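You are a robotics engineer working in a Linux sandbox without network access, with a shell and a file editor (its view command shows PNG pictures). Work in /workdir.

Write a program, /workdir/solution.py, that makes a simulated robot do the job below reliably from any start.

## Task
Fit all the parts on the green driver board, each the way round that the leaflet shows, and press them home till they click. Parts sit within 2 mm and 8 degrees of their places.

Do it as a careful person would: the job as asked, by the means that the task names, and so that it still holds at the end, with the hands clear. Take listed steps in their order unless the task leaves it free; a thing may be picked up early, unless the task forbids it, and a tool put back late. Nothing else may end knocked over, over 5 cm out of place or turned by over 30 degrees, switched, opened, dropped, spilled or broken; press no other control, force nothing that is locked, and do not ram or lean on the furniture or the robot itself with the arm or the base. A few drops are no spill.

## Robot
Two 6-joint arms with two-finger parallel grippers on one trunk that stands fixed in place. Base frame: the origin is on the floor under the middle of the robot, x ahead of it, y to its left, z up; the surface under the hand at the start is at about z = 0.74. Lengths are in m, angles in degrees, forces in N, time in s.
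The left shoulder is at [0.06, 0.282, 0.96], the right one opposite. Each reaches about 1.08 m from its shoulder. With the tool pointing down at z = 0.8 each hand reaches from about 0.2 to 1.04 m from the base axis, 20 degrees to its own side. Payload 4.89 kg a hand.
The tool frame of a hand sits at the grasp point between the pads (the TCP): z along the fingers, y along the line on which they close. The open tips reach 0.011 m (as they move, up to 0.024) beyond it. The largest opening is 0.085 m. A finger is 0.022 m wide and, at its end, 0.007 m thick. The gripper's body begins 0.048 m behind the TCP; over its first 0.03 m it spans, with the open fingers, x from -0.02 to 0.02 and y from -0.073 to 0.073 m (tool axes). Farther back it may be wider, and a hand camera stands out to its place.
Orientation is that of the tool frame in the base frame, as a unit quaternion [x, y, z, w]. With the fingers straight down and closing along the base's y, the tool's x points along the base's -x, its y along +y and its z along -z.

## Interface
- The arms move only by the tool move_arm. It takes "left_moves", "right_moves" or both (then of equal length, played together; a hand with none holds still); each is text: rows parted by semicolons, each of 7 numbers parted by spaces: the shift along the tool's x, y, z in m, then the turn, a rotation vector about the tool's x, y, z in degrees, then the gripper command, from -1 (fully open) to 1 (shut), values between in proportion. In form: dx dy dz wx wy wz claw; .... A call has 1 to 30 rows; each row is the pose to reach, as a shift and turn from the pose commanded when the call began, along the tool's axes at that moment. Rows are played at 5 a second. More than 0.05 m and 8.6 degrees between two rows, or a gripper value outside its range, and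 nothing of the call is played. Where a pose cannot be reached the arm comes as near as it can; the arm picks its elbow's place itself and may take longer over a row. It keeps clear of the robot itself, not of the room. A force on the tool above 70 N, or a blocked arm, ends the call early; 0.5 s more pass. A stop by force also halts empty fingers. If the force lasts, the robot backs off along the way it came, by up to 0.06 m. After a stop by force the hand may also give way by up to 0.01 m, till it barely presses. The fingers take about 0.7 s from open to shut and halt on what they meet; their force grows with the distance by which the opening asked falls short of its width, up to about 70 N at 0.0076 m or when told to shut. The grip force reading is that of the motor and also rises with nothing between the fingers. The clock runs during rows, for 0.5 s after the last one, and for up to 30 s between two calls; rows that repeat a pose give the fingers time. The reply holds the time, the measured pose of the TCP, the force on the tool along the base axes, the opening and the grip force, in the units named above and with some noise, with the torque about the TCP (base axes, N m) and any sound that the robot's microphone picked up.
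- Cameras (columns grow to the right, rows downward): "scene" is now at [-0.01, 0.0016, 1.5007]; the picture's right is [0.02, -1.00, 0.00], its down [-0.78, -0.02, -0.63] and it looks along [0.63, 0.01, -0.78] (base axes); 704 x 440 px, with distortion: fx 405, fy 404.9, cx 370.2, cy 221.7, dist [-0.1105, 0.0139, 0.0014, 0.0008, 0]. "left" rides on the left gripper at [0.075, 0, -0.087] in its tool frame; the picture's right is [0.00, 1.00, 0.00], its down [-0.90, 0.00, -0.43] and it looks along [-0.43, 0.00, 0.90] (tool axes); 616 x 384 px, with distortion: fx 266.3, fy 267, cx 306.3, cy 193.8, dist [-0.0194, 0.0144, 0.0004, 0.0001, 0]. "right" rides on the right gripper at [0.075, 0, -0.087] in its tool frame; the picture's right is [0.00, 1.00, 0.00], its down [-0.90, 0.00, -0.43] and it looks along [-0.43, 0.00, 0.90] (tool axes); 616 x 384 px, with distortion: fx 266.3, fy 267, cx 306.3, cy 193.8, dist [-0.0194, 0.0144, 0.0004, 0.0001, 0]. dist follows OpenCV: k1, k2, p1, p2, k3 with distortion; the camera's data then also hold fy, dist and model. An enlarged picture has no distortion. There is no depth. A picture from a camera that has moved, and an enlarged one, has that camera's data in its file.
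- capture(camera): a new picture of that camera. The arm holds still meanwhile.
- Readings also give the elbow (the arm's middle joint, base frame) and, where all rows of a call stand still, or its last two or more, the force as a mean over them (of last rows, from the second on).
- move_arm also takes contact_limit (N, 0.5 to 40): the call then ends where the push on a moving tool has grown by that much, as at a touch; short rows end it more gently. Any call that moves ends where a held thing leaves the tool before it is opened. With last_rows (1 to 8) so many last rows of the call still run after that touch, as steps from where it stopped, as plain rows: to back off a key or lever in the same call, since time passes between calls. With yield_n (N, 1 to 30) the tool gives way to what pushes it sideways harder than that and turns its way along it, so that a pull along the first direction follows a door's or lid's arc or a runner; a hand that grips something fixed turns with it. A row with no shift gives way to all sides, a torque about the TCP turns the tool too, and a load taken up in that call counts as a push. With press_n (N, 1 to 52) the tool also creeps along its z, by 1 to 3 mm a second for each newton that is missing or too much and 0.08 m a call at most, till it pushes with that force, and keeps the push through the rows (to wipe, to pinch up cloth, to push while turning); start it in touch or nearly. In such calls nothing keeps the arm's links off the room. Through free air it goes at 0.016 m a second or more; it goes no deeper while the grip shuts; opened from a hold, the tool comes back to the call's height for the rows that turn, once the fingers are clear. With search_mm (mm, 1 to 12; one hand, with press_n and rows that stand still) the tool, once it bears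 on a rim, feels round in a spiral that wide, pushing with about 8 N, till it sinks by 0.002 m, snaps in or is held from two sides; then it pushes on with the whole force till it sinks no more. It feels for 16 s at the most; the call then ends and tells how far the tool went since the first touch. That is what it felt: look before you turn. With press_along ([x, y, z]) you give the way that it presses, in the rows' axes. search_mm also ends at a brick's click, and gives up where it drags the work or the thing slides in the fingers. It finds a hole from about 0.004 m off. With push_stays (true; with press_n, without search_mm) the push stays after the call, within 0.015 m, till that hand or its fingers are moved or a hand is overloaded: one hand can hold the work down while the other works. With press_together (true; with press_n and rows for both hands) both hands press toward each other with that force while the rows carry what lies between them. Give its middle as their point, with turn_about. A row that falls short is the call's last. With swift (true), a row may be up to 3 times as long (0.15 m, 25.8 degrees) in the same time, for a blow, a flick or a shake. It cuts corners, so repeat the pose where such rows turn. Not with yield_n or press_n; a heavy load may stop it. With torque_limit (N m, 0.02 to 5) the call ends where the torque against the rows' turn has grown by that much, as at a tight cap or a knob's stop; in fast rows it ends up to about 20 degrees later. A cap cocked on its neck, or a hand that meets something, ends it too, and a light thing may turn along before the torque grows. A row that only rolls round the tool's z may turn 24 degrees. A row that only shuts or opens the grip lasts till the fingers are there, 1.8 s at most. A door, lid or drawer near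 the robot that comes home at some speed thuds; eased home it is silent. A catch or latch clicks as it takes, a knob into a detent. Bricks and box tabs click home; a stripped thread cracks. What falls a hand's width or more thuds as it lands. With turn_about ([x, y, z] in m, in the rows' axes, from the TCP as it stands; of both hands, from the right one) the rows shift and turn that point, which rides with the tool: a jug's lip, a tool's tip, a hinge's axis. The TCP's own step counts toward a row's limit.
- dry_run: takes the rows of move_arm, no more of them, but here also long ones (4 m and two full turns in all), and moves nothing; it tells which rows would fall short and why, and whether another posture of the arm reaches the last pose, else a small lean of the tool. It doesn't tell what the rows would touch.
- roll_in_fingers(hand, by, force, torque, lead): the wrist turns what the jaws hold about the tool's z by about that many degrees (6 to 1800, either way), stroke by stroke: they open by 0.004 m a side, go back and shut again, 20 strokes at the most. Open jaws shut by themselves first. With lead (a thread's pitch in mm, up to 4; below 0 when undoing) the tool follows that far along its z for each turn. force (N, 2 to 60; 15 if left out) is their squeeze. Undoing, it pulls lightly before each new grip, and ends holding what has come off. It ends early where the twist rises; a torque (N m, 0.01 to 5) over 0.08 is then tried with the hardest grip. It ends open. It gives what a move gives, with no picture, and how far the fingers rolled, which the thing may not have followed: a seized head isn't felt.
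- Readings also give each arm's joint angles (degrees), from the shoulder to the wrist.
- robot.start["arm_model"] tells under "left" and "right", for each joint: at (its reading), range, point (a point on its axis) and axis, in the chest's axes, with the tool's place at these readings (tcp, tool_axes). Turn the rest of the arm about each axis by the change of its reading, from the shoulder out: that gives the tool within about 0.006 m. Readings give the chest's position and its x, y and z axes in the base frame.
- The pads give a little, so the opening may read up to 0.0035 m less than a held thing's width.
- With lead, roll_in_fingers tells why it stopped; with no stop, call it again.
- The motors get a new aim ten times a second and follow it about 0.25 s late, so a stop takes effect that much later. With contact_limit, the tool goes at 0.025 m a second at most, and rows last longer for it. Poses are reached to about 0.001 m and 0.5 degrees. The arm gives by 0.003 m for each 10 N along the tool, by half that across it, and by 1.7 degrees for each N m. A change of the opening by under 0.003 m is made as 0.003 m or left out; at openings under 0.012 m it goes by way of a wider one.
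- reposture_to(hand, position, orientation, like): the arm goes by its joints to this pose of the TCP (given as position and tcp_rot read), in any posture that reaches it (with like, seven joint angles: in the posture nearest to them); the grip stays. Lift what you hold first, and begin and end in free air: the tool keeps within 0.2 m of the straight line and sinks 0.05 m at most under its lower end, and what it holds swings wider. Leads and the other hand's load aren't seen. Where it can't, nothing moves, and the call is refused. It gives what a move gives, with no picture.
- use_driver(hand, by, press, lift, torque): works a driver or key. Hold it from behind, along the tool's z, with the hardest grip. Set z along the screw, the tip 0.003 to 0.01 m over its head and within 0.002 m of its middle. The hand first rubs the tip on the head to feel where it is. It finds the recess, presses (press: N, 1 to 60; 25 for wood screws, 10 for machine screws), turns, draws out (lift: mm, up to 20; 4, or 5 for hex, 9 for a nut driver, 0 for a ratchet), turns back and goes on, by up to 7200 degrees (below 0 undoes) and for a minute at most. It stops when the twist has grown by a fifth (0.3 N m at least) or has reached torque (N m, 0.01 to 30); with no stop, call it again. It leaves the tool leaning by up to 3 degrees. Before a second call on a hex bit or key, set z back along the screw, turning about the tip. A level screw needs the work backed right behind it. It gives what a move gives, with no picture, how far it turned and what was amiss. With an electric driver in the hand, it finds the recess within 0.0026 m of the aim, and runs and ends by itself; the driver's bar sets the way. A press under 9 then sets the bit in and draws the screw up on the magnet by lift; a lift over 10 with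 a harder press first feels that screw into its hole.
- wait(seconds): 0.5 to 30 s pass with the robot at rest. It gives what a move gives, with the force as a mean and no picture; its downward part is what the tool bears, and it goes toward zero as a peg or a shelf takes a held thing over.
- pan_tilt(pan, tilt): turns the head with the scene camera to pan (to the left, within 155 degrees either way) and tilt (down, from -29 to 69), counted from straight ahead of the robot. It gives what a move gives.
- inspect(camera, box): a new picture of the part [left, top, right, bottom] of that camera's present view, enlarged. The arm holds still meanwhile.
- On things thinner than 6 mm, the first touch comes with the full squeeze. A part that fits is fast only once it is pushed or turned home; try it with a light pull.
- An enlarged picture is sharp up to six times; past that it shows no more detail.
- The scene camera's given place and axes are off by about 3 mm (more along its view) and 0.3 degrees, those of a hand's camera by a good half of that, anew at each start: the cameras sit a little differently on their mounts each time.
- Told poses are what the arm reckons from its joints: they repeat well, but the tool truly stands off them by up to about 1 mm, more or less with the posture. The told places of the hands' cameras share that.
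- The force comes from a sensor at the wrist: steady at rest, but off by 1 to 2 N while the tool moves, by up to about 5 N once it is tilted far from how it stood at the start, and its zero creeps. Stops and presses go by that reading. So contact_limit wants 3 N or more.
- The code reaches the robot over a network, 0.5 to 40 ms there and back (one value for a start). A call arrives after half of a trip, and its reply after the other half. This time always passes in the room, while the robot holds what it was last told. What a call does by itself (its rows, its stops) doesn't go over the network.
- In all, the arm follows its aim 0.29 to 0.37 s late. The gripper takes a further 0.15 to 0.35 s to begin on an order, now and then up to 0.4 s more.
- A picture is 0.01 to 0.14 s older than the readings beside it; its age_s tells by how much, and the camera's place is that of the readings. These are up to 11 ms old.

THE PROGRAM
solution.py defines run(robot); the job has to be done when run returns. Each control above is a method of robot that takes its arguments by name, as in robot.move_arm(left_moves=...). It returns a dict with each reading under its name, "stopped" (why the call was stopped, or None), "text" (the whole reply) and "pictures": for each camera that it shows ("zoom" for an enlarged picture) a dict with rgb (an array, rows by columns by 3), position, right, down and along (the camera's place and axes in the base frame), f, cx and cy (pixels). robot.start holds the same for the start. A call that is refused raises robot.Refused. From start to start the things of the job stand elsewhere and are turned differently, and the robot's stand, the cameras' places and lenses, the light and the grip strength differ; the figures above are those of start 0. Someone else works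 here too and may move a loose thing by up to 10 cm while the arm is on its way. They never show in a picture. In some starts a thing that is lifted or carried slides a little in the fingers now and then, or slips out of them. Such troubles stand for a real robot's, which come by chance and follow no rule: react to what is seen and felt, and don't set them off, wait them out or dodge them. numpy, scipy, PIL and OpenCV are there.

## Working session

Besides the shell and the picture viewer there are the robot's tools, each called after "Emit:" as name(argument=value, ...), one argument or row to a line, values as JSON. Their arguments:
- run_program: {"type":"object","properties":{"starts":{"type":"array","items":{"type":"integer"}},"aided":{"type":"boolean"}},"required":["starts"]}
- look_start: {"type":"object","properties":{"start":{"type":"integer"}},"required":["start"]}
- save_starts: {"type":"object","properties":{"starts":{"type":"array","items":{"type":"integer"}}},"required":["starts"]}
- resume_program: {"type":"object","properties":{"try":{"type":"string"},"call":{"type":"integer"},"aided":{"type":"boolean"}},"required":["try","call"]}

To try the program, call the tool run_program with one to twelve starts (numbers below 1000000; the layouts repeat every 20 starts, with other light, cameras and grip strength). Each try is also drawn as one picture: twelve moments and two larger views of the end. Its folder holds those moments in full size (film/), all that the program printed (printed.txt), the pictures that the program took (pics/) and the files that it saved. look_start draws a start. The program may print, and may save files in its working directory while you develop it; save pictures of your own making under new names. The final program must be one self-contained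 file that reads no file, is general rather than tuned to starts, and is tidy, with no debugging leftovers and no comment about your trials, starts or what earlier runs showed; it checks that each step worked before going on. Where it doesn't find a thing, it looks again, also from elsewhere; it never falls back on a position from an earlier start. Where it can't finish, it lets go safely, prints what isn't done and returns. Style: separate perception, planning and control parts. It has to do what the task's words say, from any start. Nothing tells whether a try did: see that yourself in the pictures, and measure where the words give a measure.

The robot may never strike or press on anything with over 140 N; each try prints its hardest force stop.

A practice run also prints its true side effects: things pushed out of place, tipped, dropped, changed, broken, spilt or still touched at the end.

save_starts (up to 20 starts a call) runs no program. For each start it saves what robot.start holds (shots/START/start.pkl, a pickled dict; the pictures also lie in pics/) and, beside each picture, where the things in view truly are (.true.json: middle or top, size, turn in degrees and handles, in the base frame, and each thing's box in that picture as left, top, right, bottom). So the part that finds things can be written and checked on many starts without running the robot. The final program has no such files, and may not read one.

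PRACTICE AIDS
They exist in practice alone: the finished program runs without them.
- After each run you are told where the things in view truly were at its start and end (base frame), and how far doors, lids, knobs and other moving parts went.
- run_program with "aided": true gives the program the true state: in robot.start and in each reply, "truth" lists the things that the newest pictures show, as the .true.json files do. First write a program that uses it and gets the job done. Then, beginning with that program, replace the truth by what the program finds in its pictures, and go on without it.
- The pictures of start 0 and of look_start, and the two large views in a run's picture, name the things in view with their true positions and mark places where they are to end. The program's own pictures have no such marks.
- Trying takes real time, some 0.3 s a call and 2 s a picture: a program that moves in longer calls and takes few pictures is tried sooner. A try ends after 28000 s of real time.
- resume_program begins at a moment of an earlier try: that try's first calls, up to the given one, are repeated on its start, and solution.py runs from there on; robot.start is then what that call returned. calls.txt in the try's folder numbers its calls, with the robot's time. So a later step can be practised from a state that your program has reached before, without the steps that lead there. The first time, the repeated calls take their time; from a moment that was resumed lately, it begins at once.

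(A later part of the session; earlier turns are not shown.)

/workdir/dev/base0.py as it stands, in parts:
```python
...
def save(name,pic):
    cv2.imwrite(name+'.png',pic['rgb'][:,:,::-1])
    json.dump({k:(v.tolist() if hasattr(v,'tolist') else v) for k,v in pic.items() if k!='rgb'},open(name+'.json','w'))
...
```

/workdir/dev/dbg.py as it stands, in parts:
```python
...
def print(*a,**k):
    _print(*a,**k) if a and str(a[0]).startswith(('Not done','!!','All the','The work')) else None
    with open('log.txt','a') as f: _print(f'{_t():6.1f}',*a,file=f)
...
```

Emit:
run_program(
  starts=[119,100,101,102,103,104],
)

```text
start 119: the program ran to its end; ended at 975 s after 569 calls; force stops 0; side effects: none; picture: runs/032_start119/film.png
truly, at the start (base frame, m): controller module middle [0.446, 0.192, 0.754], turned 12.0 degrees; red driver module middle [0.724, 0.04, 0.755], turned 82.0 degrees; red driver module middle [0.595, -0.157, 0.759], turned 0.0 degrees; red driver module middle [0.666, -0.183, 0.755], turned 95.0 degrees; blue relay middle [0.744, 0.272, 0.756], turned 25.0 degrees; blue relay middle [0.715, 0.31, 0.756], turned 68.0 degrees; yellow blade fuse middle [0.595, 0.305, 0.75], turned -45.0 degrees; green terminal plug middle [0.724, 0.21, 0.754], turned 25.0 degrees; green terminal plug middle [0.633, -0.121, 0.754], turned 146.0 degrees; green terminal plug middle [0.711, -0.232, 0.754], turned 92.0 degrees; orange terminal plug middle [0.639, -0.089, 0.753], turned 180.0 degrees; black knob middle [0.526, -0.088, 0.755], turned -175.0 degrees; folded teal t-shirt middle [0.615, -0.387, 0.771], turned -89.0 degrees; folded teal t-shirt middle [0.618, -0.383, 0.75], turned -91.0 degrees; green driver board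 middle [0.61, 0.055, 0.767], turned -90.0 degrees; grey work board middle [0.61, 0.055, 0.747], turned -90.0 degrees
truly, at the end (base frame, m): controller module middle [0.568, 0.123, 0.777], turned -90.0 degrees; red driver module middle [0.618, 0.007, 0.781], turned -90.0 degrees; red driver module middle [0.618, 0.047, 0.781], turned -90.0 degrees; red driver module middle [0.618, -0.033, 0.781], turned -90.0 degrees; display module middle [0.568, 0.053, 0.776], turned -90.0 degrees; blue relay middle [0.658, 0.095, 0.782], turned -90.0 degrees; blue relay middle [0.618, 0.095, 0.782], turned -90.0 degrees; yellow blade fuse middle [0.618, 0.141, 0.779], turned 90.0 degrees; green terminal plug middle [0.662, 0.007, 0.78], turned -90.0 degrees; green terminal plug middle [0.662, 0.047, 0.78], turned -90.0 degrees; green terminal plug middle [0.662, -0.033, 0.779], turned -90.0 degrees; orange terminal plug middle [0.662, 0.141, 0.779], turned -90.0 degrees; black knob middle [0.568, -0.035, 0.784], turned 175.0 degrees; black knob middle [0.568, 0.003, 0.784], turned 11.0 degrees; green driver board middle [0.61, 0.055, 0.767], turned -90.0 degrees; grey work board middle [0.61, 0.055, 0.747], turned -90.0 degrees
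All the parts are home.

start 100: the program ran to its end; ended at 1086 s after 627 calls; force stops 0; side effects: none; picture: runs/032_start100/film.png
truly, at the start (base frame, m): controller module middle [0.502, 0.258, 0.755], turned -17.0 degrees; red driver module middle [0.685, -0.128, 0.755], turned 110.0 degrees; red driver module middle [0.794, -0.024, 0.755], turned 119.0 degrees; red driver module middle [0.766, -0.179, 0.755], turned 72.0 degrees; display module middle [0.485, 0.167, 0.746], turned -105.0 degrees; blue relay middle [0.696, 0.217, 0.756], turned 76.0 degrees; blue relay middle [0.77, 0.28, 0.756], turned 128.0 degrees; yellow blade fuse middle [0.706, 0.36, 0.75], turned 103.0 degrees; green terminal plug middle [0.749, -0.125, 0.754], turned -36.0 degrees; green terminal plug middle [0.786, 0.034, 0.754], turned -151.0 degrees; green terminal plug middle [0.816, -0.215, 0.754], turned -129.0 degrees; orange terminal plug middle [0.626, 0.207, 0.753], turned 66.0 degrees; black knob middle [0.527, -0.044, 0.755], turned -117.0 degrees; black knob middle [0.418, -0.05, 0.747], turned 174.0 degrees; teal t-shirt middle [0.655, 0.529, 0.779], its own corners (two of the hem, then the upper outer ends) [[0.65, 0.448, 0.746], [0.632, 0.524, 0.745], [0.753, 0.545, 0.745], [0.582, 0.468, 0.747]], the middle of its top edge [0.708, 0.621, 0.746], 17% lying open; white basket middle [0.665, 0.52, 0.78], turned 0.0 degrees
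truly, at the end (base frame, m): controller module middle [0.618, 0.123, 0.778], turned -90.0 degrees; red driver module middle [0.668, -0.033, 0.781], turned -90.0 degrees; red driver module middle [0.668, 0.007, 0.781], turned -90.0 degrees; red driver module middle [0.668, 0.047, 0.781], turned -90.0 degrees; display module middle [0.618, 0.053, 0.776], turned -90.0 degrees; blue relay middle [0.708, 0.095, 0.782], turned 90.0 degrees; blue relay middle [0.668, 0.095, 0.782], turned 90.0 degrees; yellow blade fuse middle [0.668, 0.141, 0.779], turned 90.0 degrees; green terminal plug middle [0.712, 0.047, 0.779], turned -90.0 degrees; green terminal plug middle [0.712, -0.033, 0.779], turned -90.0 degrees; green terminal plug middle [0.712, 0.007, 0.78], turned -90.0 degrees; orange terminal plug middle [0.712, 0.141, 0.78], turned -91.0 degrees; black knob middle [0.618, 0.003, 0.784], turned -114.0 degrees; black knob middle [0.618, -0.035, 0.784], turned 172.0 degrees; green driver board middle [0.66, 0.055, 0.767], turned -90.0 degrees; grey work board middle [0.66, 0.055, 0.747], turned -90.0 degrees
All the parts are home.

start 101: the program ran to its end; ended at 1103 s after 618 calls; force stops 1, the hardest at 70 N; side effects: none; picture: runs/032_start101/film.png
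truly, at the start (base frame, m): controller module middle [0.472, 0.087, 0.746], turned -111.0 degrees; red driver module middle [0.737, -0.08, 0.755], turned -48.0 degrees; red driver module middle [0.781, -0.05, 0.755], turned -94.0 degrees; red driver module middle [0.656, -0.166, 0.755], turned 85.0 degrees; blue relay middle [0.774, 0.231, 0.756], turned 178.0 degrees; blue relay middle [0.733, 0.329, 0.756], turned 115.0 degrees; yellow blade fuse middle [0.786, 0.369, 0.75], turned -21.0 degrees; green terminal plug middle [0.661, -0.098, 0.754], turned 143.0 degrees; green terminal plug middle [0.764, 0.006, 0.754], turned -122.0 degrees; green terminal plug middle [0.788, -0.128, 0.754], turned -143.0 degrees; orange terminal plug middle [0.789, 0.295, 0.753], turned 40.0 degrees; black knob middle [0.503, -0.06, 0.755], turned 69.0 degrees; black knob middle [0.49, 0.026, 0.747], turned 21.0 degrees; folded teal t-shirt middle [0.665, -0.337, 0.771], turned -89.0 degrees; folded teal t-shirt middle [0.668, -0.333, 0.75], turned -91.0 degrees; teal t-shirt middle [0.655, 0.579, 0.779], its own corners (two of the hem, then the upper outer ends) [[0.65, 0.498, 0.746], [0.632, 0.574, 0.745], [0.753, 0.595, 0.745], [0.582, 0.518, 0.747]], the middle of its top edge [0.708, 0.671, 0.746], 17% lying open
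truly, at the end (base frame, m): controller module middle [0.618, 0.173, 0.778], turned -90.0 degrees; red driver module middle [0.668, 0.097, 0.781], turned -90.0 degrees; red driver module middle [0.668, 0.057, 0.781], turned -90.0 degrees; red driver module middle [0.668, 0.017, 0.781], turned -90.0 degrees; display module middle [0.618, 0.103, 0.777], turned -90.0 degrees; blue relay middle [0.668, 0.145, 0.782], turned -90.0 degrees; blue relay middle [0.708, 0.145, 0.782], turned 90.0 degrees; yellow blade fuse middle [0.668, 0.191, 0.779], turned 89.0 degrees; green terminal plug middle [0.712, 0.097, 0.779], turned -90.0 degrees; green terminal plug middle [0.712, 0.057, 0.78], turned -90.0 degrees; green terminal plug middle [0.712, 0.017, 0.779], turned -90.0 degrees; orange terminal plug middle [0.712, 0.191, 0.78], turned -90.0 degrees; black knob middle [0.618, 0.015, 0.784], turned 65.0 degrees; black knob middle [0.618, 0.053, 0.784], turned 12.0 degrees; green driver board middle [0.66, 0.105, 0.767], turned -90.0 degrees; grey work board middle [0.66, 0.105, 0.747], turned -90.0 degrees
All the parts are home.

start 102: the program ran to its end; ended at 1312 s after 748 calls; force stops 0; side effects: none; picture: runs/032_start102/film.png
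truly, at the start (base frame, m): controller module middle [0.593, 0.151, 0.755], turned -85.0 degrees; red driver module middle [0.653, -0.154, 0.755], turned -21.0 degrees; red driver module middle [0.845, -0.089, 0.755], turned 6.0 degrees; red driver module middle [0.742, -0.2, 0.755], turned 47.0 degrees; display module middle [0.578, 0.343, 0.754], turned -109.0 degrees; blue relay middle [0.729, 0.231, 0.756], turned 24.0 degrees; blue relay middle [0.829, 0.324, 0.756], turned -147.0 degrees; yellow blade fuse middle [0.846, 0.278, 0.75], turned -12.0 degrees; green terminal plug middle [0.727, -0.146, 0.754], turned 66.0 degrees; green terminal plug middle [0.825, -0.034, 0.754], turned -149.0 degrees; green terminal plug middle [0.839, -0.221, 0.754], turned -124.0 degrees; orange terminal plug middle [0.828, 0.048, 0.753], turned -68.0 degrees; black knob middle [0.59, -0.022, 0.755], turned -115.0 degrees; black knob middle [0.507, 0.016, 0.747], turned -164.0 degrees; green driver board middle [0.71, 0.055, 0.767], turned -90.0 degrees; grey work board middle [0.71, 0.055, 0.747], turned -90.0 degrees
truly, at the end (base frame, m): controller module middle [0.668, 0.123, 0.777], turned -90.0 degrees; red driver module middle [0.718, 0.047, 0.781], turned -90.0 degrees; red driver module middle [0.718, -0.033, 0.781], turned -90.0 degrees; red driver module middle [0.718, 0.007, 0.781], turned -90.0 degrees; display module middle [0.668, 0.053, 0.776], turned -90.0 degrees; blue relay middle [0.758, 0.095, 0.782], turned 90.0 degrees; blue relay middle [0.718, 0.095, 0.782], turned -90.0 degrees; yellow blade fuse middle [0.718, 0.141, 0.779], turned 90.0 degrees; green terminal plug middle [0.762, 0.047, 0.779], turned -90.0 degrees; green terminal plug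 middle [0.762, 0.007, 0.78], turned -90.0 degrees; green terminal plug middle [0.762, -0.033, 0.78], turned -90.0 degrees; orange terminal plug middle [0.762, 0.141, 0.78], turned -90.0 degrees; black knob middle [0.668, -0.035, 0.784], turned -113.0 degrees; black knob middle [0.668, 0.003, 0.784], turned -166.0 degrees; green driver board middle [0.71, 0.055, 0.767], turned -90.0 degrees; grey work board middle [0.71, 0.055, 0.747], turned -90.0 degrees
All the parts are home.

start 103: the program ran to its end; ended at 1101 s after 624 calls; force stops 0; side effects: none; picture: runs/032_start103/film.png
truly, at the start (base frame, m): controller module middle [0.521, 0.087, 0.755], turned 15.0 degrees; red driver module middle [0.79, 0.05, 0.755], turned -166.0 degrees; red driver module middle [0.776, 0.111, 0.755], turned 60.0 degrees; red driver module middle [0.769, -0.171, 0.755], turned 121.0 degrees; display module middle [0.45, 0.213, 0.746], turned 169.0 degrees; blue relay middle [0.744, 0.263, 0.756], turned 97.0 degrees; blue relay middle [0.791, 0.326, 0.756], turned 53.0 degrees; yellow blade fuse middle [0.718, 0.338, 0.75], turned 76.0 degrees; green terminal plug middle [0.697, 0.271, 0.754], turned 45.0 degrees; green terminal plug middle [0.689, -0.063, 0.754], turned -18.0 degrees; green terminal plug middle [0.604, -0.16, 0.754], turned -122.0 degrees; orange terminal plug middle [0.777, 0.145, 0.753], turned -145.0 degrees; black knob middle [0.522, -0.063, 0.755], turned -172.0 degrees; black knob middle [0.393, 0.023, 0.747], turned -2.0 degrees; green driver board middle [0.66, 0.105, 0.767], turned -90.0 degrees; grey work board middle [0.66, 0.105, 0.747], turned -90.0 degrees
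truly, at the end (base frame, m): controller module middle [0.618, 0.173, 0.777], turned -90.0 degrees; red driver module middle [0.668, 0.017, 0.781], turned -90.0 degrees; red driver module middle [0.668, 0.057, 0.781], turned -90.0 degrees; red driver module middle [0.668, 0.097, 0.781], turned -90.0 degrees; display module middle [0.618, 0.103, 0.776], turned -90.0 degrees; blue relay middle [0.708, 0.145, 0.782], turned 90.0 degrees; blue relay middle [0.668, 0.145, 0.782], turned 90.0 degrees; yellow blade fuse middle [0.668, 0.191, 0.779], turned 90.0 degrees; green terminal plug middle [0.712, 0.097, 0.779], turned -90.0 degrees; green terminal plug middle [0.712, 0.057, 0.78], turned -91.0 degrees; green terminal plug middle [0.712, 0.017, 0.779], turned -90.0 degrees; orange terminal plug middle [0.712, 0.191, 0.779], turned -90.0 degrees; black knob middle [0.618, 0.015, 0.784], turned -167.0 degrees; black knob middle [0.618, 0.053, 0.784], turned -6.0 degrees; green driver board middle [0.66, 0.105, 0.767], turned -90.0 degrees; grey work board middle [0.66, 0.105, 0.747], turned -90.0 degrees
All the parts are home.

start 104: the program ran to its end; ended at 1279 s after 681 calls; force stops 0; side effects: none; picture: runs/032_start104/film.png
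truly, at the start (base frame, m): controller module middle [0.576, 0.179, 0.746], turned -76.0 degrees; red driver module middle [0.873, -0.064, 0.755], turned 15.0 degrees; red driver module middle [0.895, -0.12, 0.755], turned 25.0 degrees; red driver module middle [0.749, -0.287, 0.755], turned -114.0 degrees; display module middle [0.543, 0.12, 0.746], turned -15.0 degrees; blue relay middle [0.809, 0.152, 0.756], turned 136.0 degrees; blue relay middle [0.828, 0.233, 0.756], turned -118.0 degrees; yellow blade fuse middle [0.714, 0.27, 0.75], turned -80.0 degrees; green terminal plug middle [0.863, -0.199, 0.754], turned -171.0 degrees; green terminal plug middle [0.862, 0.101, 0.754], turned 151.0 degrees; green terminal plug middle [0.779, -0.22, 0.754], turned -45.0 degrees; orange terminal plug middle [0.867, 0.058, 0.753], turned -83.0 degrees; black knob middle [0.654, 0.022, 0.755], turned -71.0 degrees; black knob middle [0.648, -0.264, 0.755], turned 6.0 degrees; teal t-shirt middle [0.755, 0.479, 0.779], its own corners (two of the hem, then the upper outer ends) [[0.75, 0.398, 0.746], [0.732, 0.474, 0.745], [0.853, 0.495, 0.745], [0.682, 0.418, 0.747]], the middle of its top edge [0.808, 0.571, 0.746], 17% lying open; white basket middle [0.765, 0.47, 0.78], turned 0.0 degrees
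truly, at the end (base frame, m): controller module middle [0.718, 0.073, 0.777], turned -90.0 degrees; red driver module middle [0.768, -0.003, 0.781], turned -90.0 degrees; red driver module middle [0.768, -0.083, 0.781], turned -90.0 degrees; red driver module middle [0.768, -0.043, 0.781], turned -90.0 degrees; display module middle [0.718, 0.003, 0.777], turned -90.0 degrees; blue relay middle [0.808, 0.045, 0.782], turned 90.0 degrees; blue relay middle [0.768, 0.045, 0.782], turned 90.0 degrees; yellow blade fuse middle [0.768, 0.091, 0.779], turned 90.0 degrees; green terminal plug middle [0.812, -0.043, 0.779], turned -90.0 degrees; green terminal plug middle [0.812, -0.083, 0.779], turned -90.0 degrees; green terminal plug middle [0.812, -0.003, 0.78], turned -90.0 degrees; orange terminal plug middle [0.812, 0.091, 0.779], turned -90.0 degrees; black knob middle [0.718, -0.085, 0.784], turned -77.0 degrees; black knob middle [0.718, -0.047, 0.784], turned 11.0 degrees; green driver board middle [0.76, 0.005, 0.767], turned -90.0 degrees; driver board leaflet middle [1.036, -0.034, 0.873], turned -91.0 degrees
All the parts are home.
```

View /workdir/runs/032_start119/film.png

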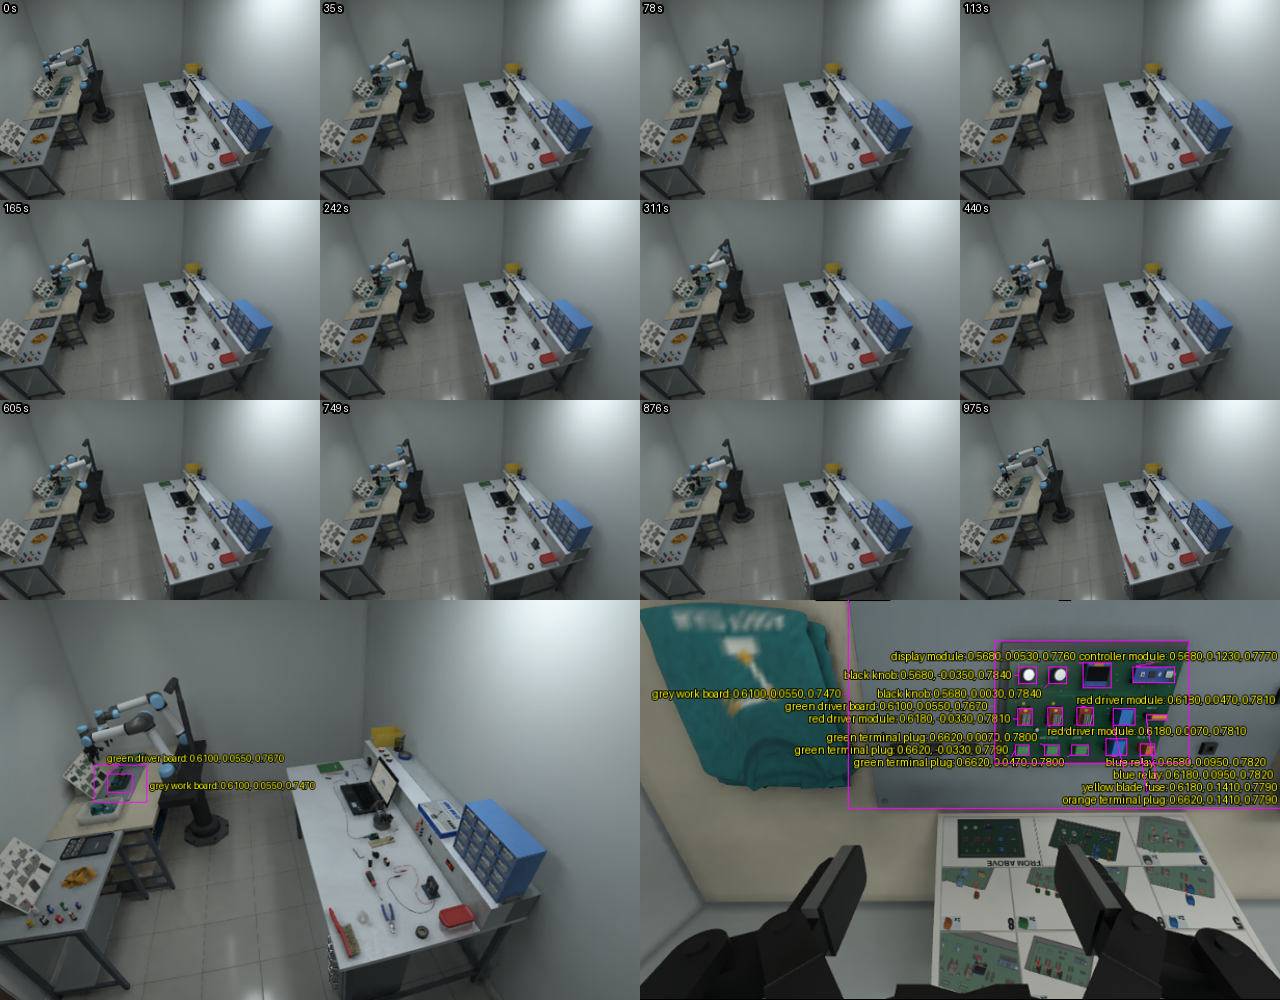

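```bash
cd /workdir; md5sum solution.py; ls runs/032_start119 runs/032_start119/film; cat runs/032_start119/printed.txt
```

```text
2f91fae68cc391aea212c84c35f5d285  solution.py
runs/032_start119:
calls.txt
film
film.png
pics
printed.txt
solution.py

runs/032_start119/film:
00_0s.png
01_35s.png
02_78s.png
03_113s.png
04_165s.png
05_242s.png
06_311s.png
07_440s.png
08_605s.png
09_749s.png
10_876s.png
11_975s.png
All the parts are home.
```

Emit:
run_program(
  starts=[105,106,107,108,109,110],
)

```text
start 105: the program ran to its end; ended at 1099 s after 648 calls; force stops 0; side effects: none; picture: runs/033_start105/film.png
truly, at the start (base frame, m): controller module middle [0.529, -0.047, 0.755], turned 153.0 degrees; red driver module middle [0.788, -0.09, 0.755], turned -24.0 degrees; red driver module middle [0.598, -0.175, 0.755], turned 15.0 degrees; red driver module middle [0.687, -0.247, 0.755], turned -73.0 degrees; display module middle [0.556, 0.289, 0.754], turned -46.0 degrees; blue relay middle [0.746, 0.176, 0.756], turned -55.0 degrees; blue relay middle [0.709, 0.292, 0.756], turned -146.0 degrees; yellow blade fuse middle [0.709, 0.253, 0.75], turned -120.0 degrees; green terminal plug middle [0.759, -0.165, 0.754], turned 59.0 degrees; green terminal plug middle [0.713, -0.175, 0.754], turned 66.0 degrees; green terminal plug middle [0.598, -0.268, 0.754], turned -15.0 degrees; orange terminal plug middle [0.77, 0.094, 0.753], turned -16.0 degrees; black knob middle [0.56, -0.14, 0.755], turned -32.0 degrees; black knob middle [0.458, -0.177, 0.747], turned -80.0 degrees; folded teal t-shirt middle [0.666, -0.437, 0.771], turned -89.0 degrees; green driver board middle [0.66, 0.005, 0.767], turned -90.0 degrees
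truly, at the end (base frame, m): controller module middle [0.618, 0.073, 0.777], turned -90.0 degrees; red driver module middle [0.668, -0.083, 0.781], turned -90.0 degrees; red driver module middle [0.668, -0.043, 0.781], turned -90.0 degrees; red driver module middle [0.668, -0.003, 0.781], turned -90.0 degrees; display module middle [0.618, 0.003, 0.777], turned -90.0 degrees; blue relay middle [0.708, 0.045, 0.782], turned -90.0 degrees; blue relay middle [0.668, 0.045, 0.782], turned -90.0 degrees; yellow blade fuse middle [0.668, 0.091, 0.779], turned 90.0 degrees; green terminal plug middle [0.712, -0.043, 0.779], turned -90.0 degrees; green terminal plug middle [0.712, -0.003, 0.779], turned -90.0 degrees; green terminal plug middle [0.712, -0.083, 0.779], turned -89.0 degrees; orange terminal plug middle [0.712, 0.091, 0.779], turned -90.0 degrees; black knob middle [0.618, -0.085, 0.784], turned 4.0 degrees; black knob middle [0.618, -0.047, 0.784], turned -79.0 degrees; green driver board middle [0.66, 0.005, 0.767], turned -90.0 degrees; grey work board middle [0.66, 0.005, 0.747], turned -90.0 degrees
All the parts are home.

start 106: the program ran to its end; ended at 1142 s after 629 calls; force stops 2, the hardest at 70 N; side effects: none; picture: runs/033_start106/film.png
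truly, at the start (base frame, m): controller module middle [0.6, 0.124, 0.755], turned 84.0 degrees; red driver module middle [0.665, -0.19, 0.755], turned 100.0 degrees; red driver module middle [0.836, -0.017, 0.755], turned -150.0 degrees; red driver module middle [0.704, -0.24, 0.755], turned -45.0 degrees; display module middle [0.47, 0.222, 0.746], turned -134.0 degrees; blue relay middle [0.802, 0.174, 0.756], turned 139.0 degrees; blue relay middle [0.815, 0.317, 0.756], turned 92.0 degrees; yellow blade fuse middle [0.727, 0.255, 0.75], turned -139.0 degrees; green terminal plug middle [0.827, 0.02, 0.754], turned -107.0 degrees; green terminal plug middle [0.844, -0.152, 0.754], turned 40.0 degrees; green terminal plug middle [0.701, -0.283, 0.754], turned 109.0 degrees; orange terminal plug middle [0.744, 0.199, 0.753], turned -15.0 degrees; black knob middle [0.561, -0.159, 0.755], turned 21.0 degrees; black knob middle [0.617, -0.267, 0.755], turned -170.0 degrees; folded teal t-shirt middle [0.716, -0.437, 0.771], turned -89.0 degrees; folded teal t-shirt middle [0.718, -0.433, 0.75], turned -91.0 degrees
truly, at the end (base frame, m): controller module middle [0.668, 0.073, 0.777], turned -90.0 degrees; red driver module middle [0.718, -0.043, 0.781], turned -90.0 degrees; red driver module middle [0.718, -0.083, 0.781], turned -90.0 degrees; red driver module middle [0.718, -0.003, 0.781], turned -90.0 degrees; display module middle [0.668, 0.003, 0.776], turned -90.0 degrees; blue relay middle [0.718, 0.045, 0.782], turned 90.0 degrees; blue relay middle [0.758, 0.045, 0.782], turned 90.0 degrees; yellow blade fuse middle [0.718, 0.091, 0.779], turned 90.0 degrees; green terminal plug middle [0.762, -0.043, 0.78], turned -90.0 degrees; green terminal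 plug middle [0.762, -0.083, 0.78], turned -90.0 degrees; green terminal plug middle [0.762, -0.003, 0.779], turned -90.0 degrees; orange terminal plug middle [0.762, 0.091, 0.779], turned -90.0 degrees; black knob middle [0.668, -0.047, 0.784], turned 15.0 degrees; black knob middle [0.668, -0.085, 0.784], turned -169.0 degrees; green driver board middle [0.71, 0.005, 0.767], turned -90.0 degrees; grey work board middle [0.71, 0.005, 0.747], turned -90.0 degrees
All the parts are home.

start 107: the program ran to its end; ended at 1148 s after 650 calls; force stops 1, the hardest at 70 N; side effects: none; picture: runs/033_start107/film.png
truly, at the start (base frame, m): controller module middle [0.531, 0.085, 0.755], turned -101.0 degrees; red driver module middle [0.635, -0.084, 0.755], turned 75.0 degrees; red driver module middle [0.761, -0.039, 0.755], turned 93.0 degrees; red driver module middle [0.762, -0.171, 0.755], turned 146.0 degrees; blue relay middle [0.796, 0.249, 0.756], turned -26.0 degrees; blue relay middle [0.776, 0.373, 0.756], turned -5.0 degrees; yellow blade fuse middle [0.742, 0.339, 0.75], turned -113.0 degrees; green terminal plug middle [0.79, 0.072, 0.754], turned 69.0 degrees; green terminal plug middle [0.792, 0.015, 0.754], turned -93.0 degrees; green terminal plug middle [0.799, -0.154, 0.754], turned -117.0 degrees; orange terminal plug middle [0.777, 0.176, 0.753], turned 138.0 degrees; black knob middle [0.528, -0.035, 0.755], turned 123.0 degrees; teal t-shirt middle [0.655, 0.579, 0.779], its own corners (two of the hem, then the upper outer ends) [[0.65, 0.498, 0.746], [0.632, 0.574, 0.745], [0.753, 0.595, 0.745], [0.582, 0.518, 0.747]], the middle of its top edge [0.708, 0.671, 0.746], 17% lying open; white basket middle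 [0.665, 0.57, 0.78], turned 0.0 degrees; folded teal t-shirt middle [0.665, -0.337, 0.771], turned -89.0 degrees; folded teal t-shirt middle [0.668, -0.333, 0.75], turned -91.0 degrees
truly, at the end (base frame, m): controller module middle [0.618, 0.173, 0.777], turned -90.0 degrees; red driver module middle [0.668, 0.057, 0.781], turned -90.0 degrees; red driver module middle [0.668, 0.097, 0.781], turned -90.0 degrees; red driver module middle [0.668, 0.017, 0.781], turned -90.0 degrees; display module middle [0.618, 0.103, 0.777], turned -90.0 degrees; blue relay middle [0.708, 0.145, 0.782], turned -90.0 degrees; blue relay middle [0.668, 0.145, 0.782], turned -90.0 degrees; yellow blade fuse middle [0.668, 0.191, 0.779], turned 90.0 degrees; green terminal plug middle [0.712, 0.017, 0.779], turned -90.0 degrees; green terminal plug middle [0.712, 0.057, 0.779], turned -90.0 degrees; green terminal plug middle [0.712, 0.097, 0.779], turned -90.0 degrees; orange terminal plug middle [0.712, 0.191, 0.779], turned -90.0 degrees; black knob middle [0.618, 0.015, 0.784], turned 120.0 degrees; black knob middle [0.618, 0.053, 0.784], turned -56.0 degrees; green driver board middle [0.66, 0.105, 0.767], turned -90.0 degrees; grey work board middle [0.66, 0.105, 0.747], turned -90.0 degrees
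All the parts are home.

start 108: the program ran to its end; ended at 1086 s after 623 calls; force stops 0; side effects: none; picture: runs/033_start108/film.png
truly, at the start (base frame, m): controller module middle [0.564, 0.233, 0.755], turned -115.0 degrees; red driver module middle [0.695, -0.055, 0.759], turned -90.0 degrees; red driver module middle [0.837, 0.163, 0.755], turned 161.0 degrees; red driver module middle [0.857, -0.161, 0.755], turned 118.0 degrees; display module middle [0.595, 0.397, 0.754], turned -15.0 degrees; blue relay middle [0.801, 0.278, 0.756], turned 59.0 degrees; blue relay middle [0.801, 0.391, 0.756], turned 172.0 degrees; yellow blade fuse middle [0.786, 0.334, 0.75], turned -48.0 degrees; green terminal plug middle [0.812, -0.106, 0.754], turned 96.0 degrees; green terminal plug middle [0.82, 0.084, 0.754], turned 79.0 degrees; green terminal plug middle [0.726, -0.137, 0.754], turned 161.0 degrees; orange terminal plug middle [0.834, 0.288, 0.753], turned -16.0 degrees; black knob middle [0.602, 0.032, 0.755], turned 42.0 degrees; black knob middle [0.609, -0.111, 0.755], turned -166.0 degrees; folded teal t-shirt middle [0.715, -0.337, 0.771], turned -89.0 degrees; teal t-shirt middle [0.705, 0.579, 0.779], its own corners (two of the hem, then the upper outer ends) [[0.7, 0.498, 0.746], [0.682, 0.574, 0.745], [0.803, 0.595, 0.745], [0.632, 0.518, 0.747]], the middle of its top edge [0.758, 0.671, 0.746], 17% lying open
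truly, at the end (base frame, m): controller module middle [0.668, 0.173, 0.778], turned -90.0 degrees; red driver module middle [0.719, 0.097, 0.781], turned -90.0 degrees; red driver module middle [0.718, 0.017, 0.781], turned -90.0 degrees; red driver module middle [0.718, 0.057, 0.781], turned -90.0 degrees; display module middle [0.668, 0.103, 0.777], turned -90.0 degrees; blue relay middle [0.758, 0.145, 0.782], turned 90.0 degrees; blue relay middle [0.718, 0.145, 0.782], turned -90.0 degrees; yellow blade fuse middle [0.718, 0.191, 0.779], turned 90.0 degrees; green terminal plug middle [0.762, 0.057, 0.779], turned -90.0 degrees; green terminal plug middle [0.762, 0.017, 0.779], turned -90.0 degrees; green terminal plug middle [0.762, 0.097, 0.779], turned -90.0 degrees; orange terminal plug middle [0.762, 0.191, 0.779], turned -91.0 degrees; black knob middle [0.668, 0.053, 0.784], turned 48.0 degrees; black knob middle [0.668, 0.015, 0.784], turned -168.0 degrees; green driver board middle [0.71, 0.105, 0.767], turned -90.0 degrees; grey work board middle [0.71, 0.105, 0.747], turned -90.0 degrees
All the parts are home.

start 109: the program ran to its end; ended at 1235 s after 677 calls; force stops 0; side effects: none; picture: runs/033_start109/film.png
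truly, at the start (base frame, m): controller module middle [0.626, 0.058, 0.755], turned 155.0 degrees; red driver module middle [0.789, -0.202, 0.755], turned -3.0 degrees; red driver module middle [0.882, -0.127, 0.755], turned -19.0 degrees; red driver module middle [0.888, -0.27, 0.755], turned 70.0 degrees; display module middle [0.626, 0.211, 0.754], turned -113.0 degrees; blue relay middle [0.806, 0.1, 0.756], turned 112.0 degrees; blue relay middle [0.9, 0.265, 0.756], turned 85.0 degrees; yellow blade fuse middle [0.841, 0.19, 0.75], turned -126.0 degrees; green terminal plug middle [0.875, -0.045, 0.754], turned -37.0 degrees; green terminal plug middle [0.721, -0.261, 0.754], turned -31.0 degrees; green terminal plug middle [0.907, -0.32, 0.754], turned 166.0 degrees; orange terminal plug middle [0.881, 0.038, 0.753], turned 179.0 degrees; black knob middle [0.647, -0.024, 0.755], turned 148.0 degrees; black knob middle [0.607, -0.292, 0.755], turned 139.0 degrees; folded teal t-shirt middle [0.765, -0.487, 0.771], turned -89.0 degrees; folded teal t-shirt middle [0.768, -0.483, 0.75], turned -91.0 degrees
truly, at the end (base frame, m): controller module middle [0.718, 0.023, 0.778], turned -90.0 degrees; red driver module middle [0.768, -0.093, 0.781], turned -90.0 degrees; red driver module middle [0.768, -0.053, 0.781], turned -90.0 degrees; red driver module middle [0.768, -0.133, 0.781], turned -90.0 degrees; display module middle [0.718, -0.047, 0.777], turned -90.0 degrees; blue relay middle [0.808, -0.005, 0.782], turned 90.0 degrees; blue relay middle [0.768, -0.005, 0.782], turned 90.0 degrees; yellow blade fuse middle [0.768, 0.041, 0.779], turned 90.0 degrees; green terminal plug middle [0.812, -0.133, 0.779], turned -90.0 degrees; green terminal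 plug middle [0.812, -0.053, 0.78], turned -90.0 degrees; green terminal plug middle [0.812, -0.093, 0.779], turned -90.0 degrees; orange terminal plug middle [0.812, 0.041, 0.779], turned -90.0 degrees; black knob middle [0.718, -0.135, 0.784], turned 137.0 degrees; black knob middle [0.718, -0.097, 0.784], turned 137.0 degrees; green driver board middle [0.76, -0.045, 0.767], turned -90.0 degrees; grey work board middle [0.76, -0.045, 0.747], turned -90.0 degrees
All the parts are home.

start 110: the program ran to its end; ended at 1300 s after 689 calls; force stops 1, the hardest at 70 N; side effects: none; picture: runs/033_start110/film.png
truly, at the start (base frame, m): controller module middle [0.622, 0.099, 0.755], turned 123.0 degrees; red driver module middle [0.753, -0.248, 0.755], turned -79.0 degrees; red driver module middle [0.793, -0.198, 0.755], turned -176.0 degrees; red driver module middle [0.712, -0.283, 0.755], turned -178.0 degrees; display module middle [0.586, 0.239, 0.749], turned 37.0 degrees; blue relay middle [0.896, -0.086, 0.756], turned -91.0 degrees; blue relay middle [0.712, 0.212, 0.756], turned 0.0 degrees; yellow blade fuse middle [0.776, 0.256, 0.75], turned -99.0 degrees; green terminal plug middle [0.893, -0.252, 0.754], turned 41.0 degrees; green terminal plug middle [0.797, -0.317, 0.754], turned 45.0 degrees; orange terminal plug middle [0.708, 0.135, 0.753], turned -174.0 degrees; black knob middle [0.645, -0.104, 0.755], turned 1.0 degrees; black knob middle [0.541, -0.024, 0.747], turned -123.0 degrees; teal t-shirt middle [0.755, 0.429, 0.779], its own corners (two of the hem, then the upper outer ends) [[0.75, 0.348, 0.746], [0.732, 0.424, 0.745], [0.853, 0.445, 0.745], [0.682, 0.368, 0.747]], the middle of its top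 edge [0.808, 0.521, 0.746], 17% lying open; white basket middle [0.765, 0.42, 0.78], turned 0.0 degrees; green driver board middle [0.76, -0.045, 0.767], turned -90.0 degrees
truly, at the end (base frame, m): controller module middle [0.718, 0.023, 0.777], turned -90.0 degrees; red driver module middle [0.768, -0.133, 0.781], turned -90.0 degrees; red driver module middle [0.768, -0.053, 0.781], turned -90.0 degrees; red driver module middle [0.768, -0.093, 0.781], turned -90.0 degrees; display module middle [0.718, -0.047, 0.777], turned -90.0 degrees; blue relay middle [0.768, -0.005, 0.782], turned -90.0 degrees; blue relay middle [0.808, -0.005, 0.782], turned -90.0 degrees; yellow blade fuse middle [0.768, 0.041, 0.779], turned 89.0 degrees; green terminal plug middle [0.812, -0.093, 0.779], turned -90.0 degrees; green terminal plug middle [0.812, -0.053, 0.779], turned -90.0 degrees; green terminal plug middle [0.812, -0.133, 0.78], turned -90.0 degrees; orange terminal plug middle [0.812, 0.041, 0.779], turned -91.0 degrees; black knob middle [0.718, -0.135, 0.784], turned -5.0 degrees; black knob middle [0.718, -0.097, 0.784], turned -115.0 degrees; green driver board middle [0.76, -0.045, 0.767], turned -90.0 degrees; grey work board middle [0.76, -0.045, 0.747], turned -90.0 degrees
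All the parts are home.
```

```bash
cd /workdir; md5sum solution.py runs/03[23]_*/solution.py | awk '{print $1}' | sort | uniq -c; cat runs/03[23]_*/printed.txt | sort | uniq -c
python - <<'E'
import glob
from PIL import Image, ImageDraw
fs=sorted(glob.glob('/workdir/runs/03[23]_*/film.png'))
W,H=480,300
m=Image.new('RGB',(W*4,H*3))
for i,f in enumerate(fs):
    im=Image.open(f).convert('RGB').crop((640,600,1280,1000)).resize((W,H))
    ImageDraw.Draw(im).text((4,4),f.split('/')[-2],fill='white')
    m.paste(im,(i%4*W,i//4*H))
m.save('/workdir/tmp/ends.png')
E
head -5 runs/033_start106/calls.txt; ls runs/033_start106/pics | tail -3
```

```text
     13 2f91fae68cc391aea212c84c35f5d285
     12 All the parts are home.
1 1.7 s move_arm
2 1.7 s inspect
3 3.4 s move_arm
4 3.5 s inspect
5 6.5 s move_arm
672_zoom.png
673_zoom.json
673_zoom.png
```

View /workdir/runs/033_start106/film.png

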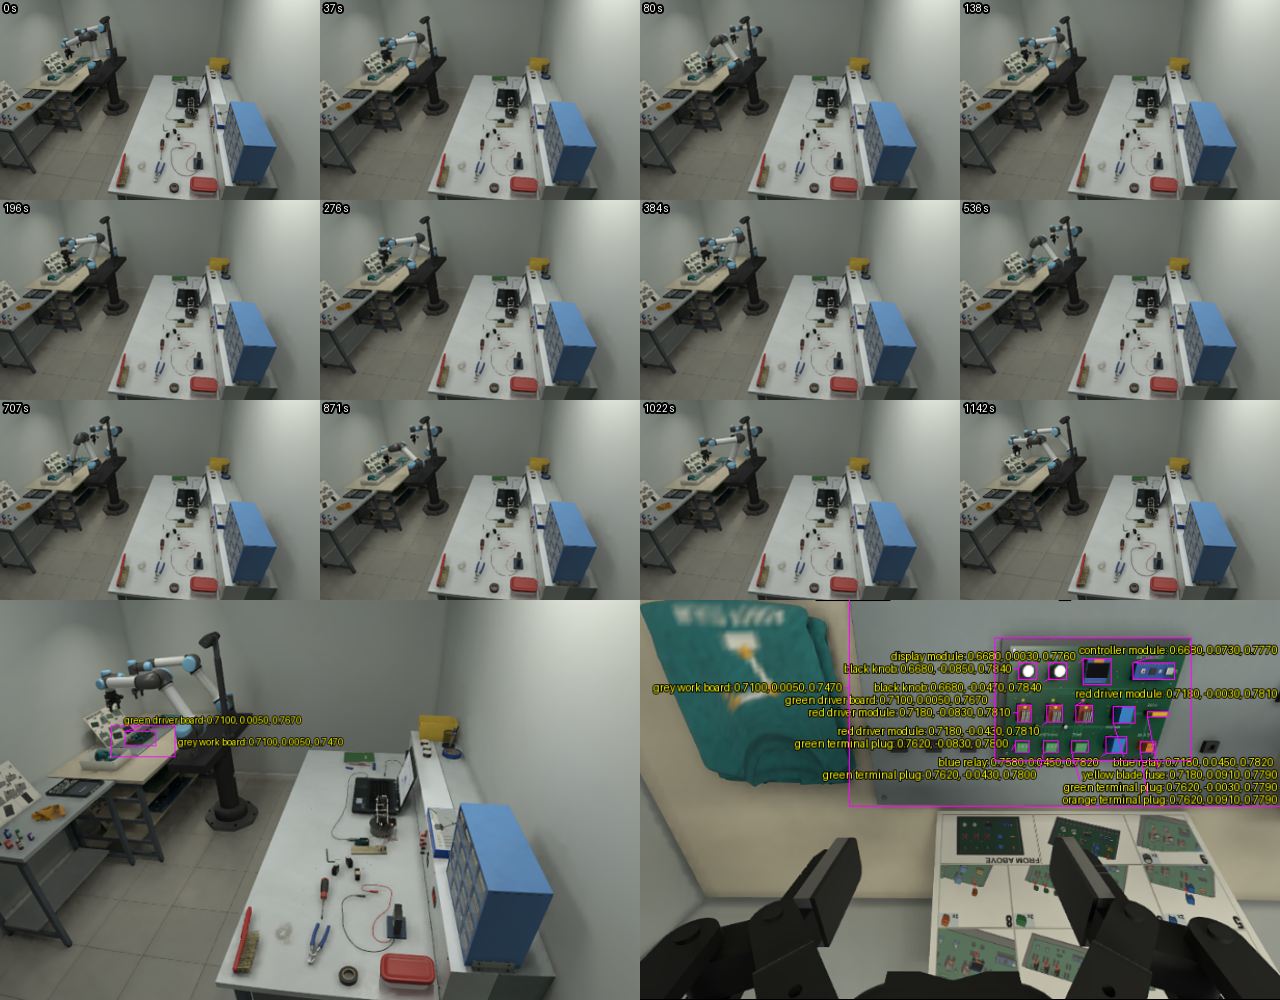

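View /workdir/tmp/ends.png

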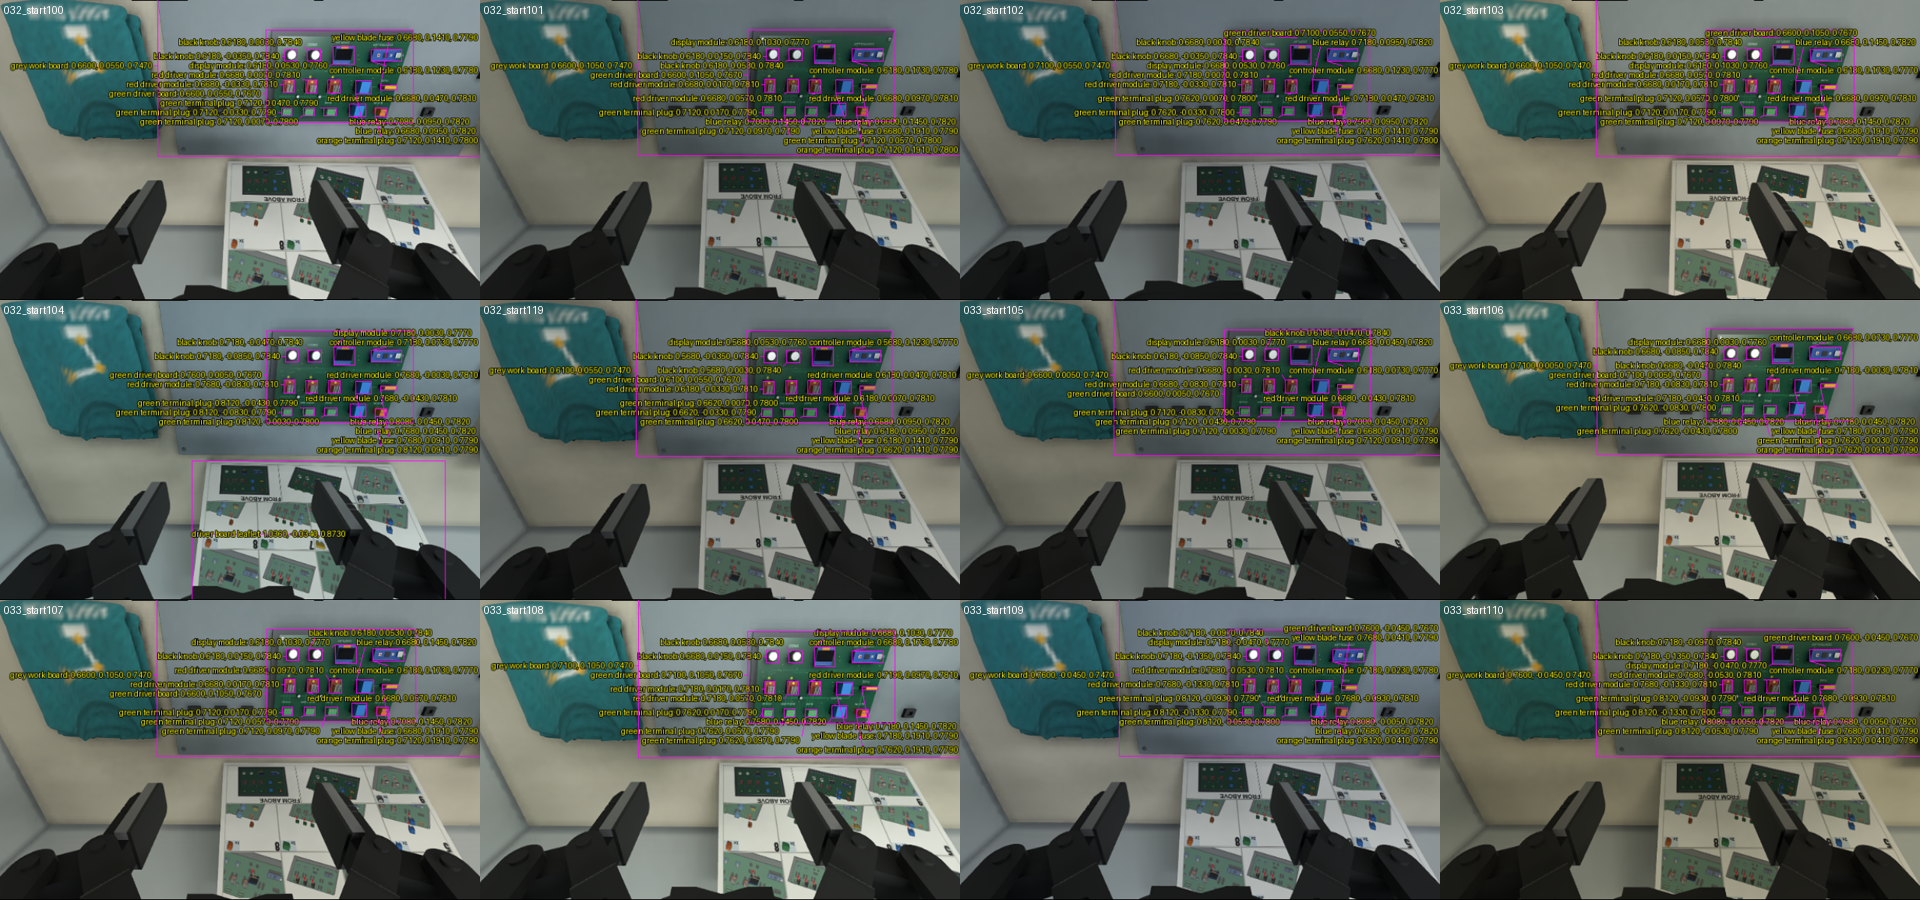

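```bash
cd /workdir; python - <<'E'
import glob,json,re
import numpy as np
for d in sorted(glob.glob('runs/03[23]_*')):
    calls=[l.split() for l in open(d+'/calls.txt')]
    s=''.join('i' if c[3]=='inspect' else 'm' for c in calls)
    sv=[calls[m.start()][1] for m in re.finditer(r'(?<=m)iim{2,6}ii(?=m)',s)]
    extra=[' '.join(c) for c in calls if len(c)>4]
    print(d[-8:],'surveys at',sv,extra[:4])
E
ls runs/033_start106/pics | head -12; ls runs/033_start106/pics | sed 's/^[0-9]*_//' | sort | uniq -c; cat runs/033_start106/pics/673_zoom.json | head -c 600
```

```text
start100 surveys at ['7.9', '1007.9'] []
start101 surveys at ['9.0', '234.8'] []
start102 surveys at ['8.1', '150.9', '280.5', '454.6'] []
start103 surveys at ['7.8', '960.5'] []
start104 surveys at ['8.5', '434.6', '515.8'] []
start119 surveys at ['7.0'] []
start105 surveys at ['7.3', '816.8'] []
start106 surveys at ['8.3', '367.5'] []
start107 surveys at ['8.6', '175.8'] []
start108 surveys at ['8.8', '341.8'] []
start109 surveys at ['8.5', '92.9', '664.1'] []
start110 surveys at ['7.9', '134.6', '1049.2'] []
000_left.json
000_left.png
000_right.json
000_right.png
000_scene.json
000_scene.png
002_zoom.json
002_zoom.png
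004_zoom.json
004_zoom.png
008_zoom.json
008_zoom.png
      1 left.json
      1 left.png
      1 right.json
      1 right.png
      1 scene.json
      1 scene.png
    134 zoom.json
    134 zoom.png
{"position": [0.6673, -0.0094, 0.9054], "right": [1.0, 0.0073, -0.0009], "down": [0.0069, -0.9037, 0.4282], "along": [0.0024, -0.4282, -0.9037], "f": 703.9, "cx": 300.8, "cy": 128.4, "age_s": 0.04}
```

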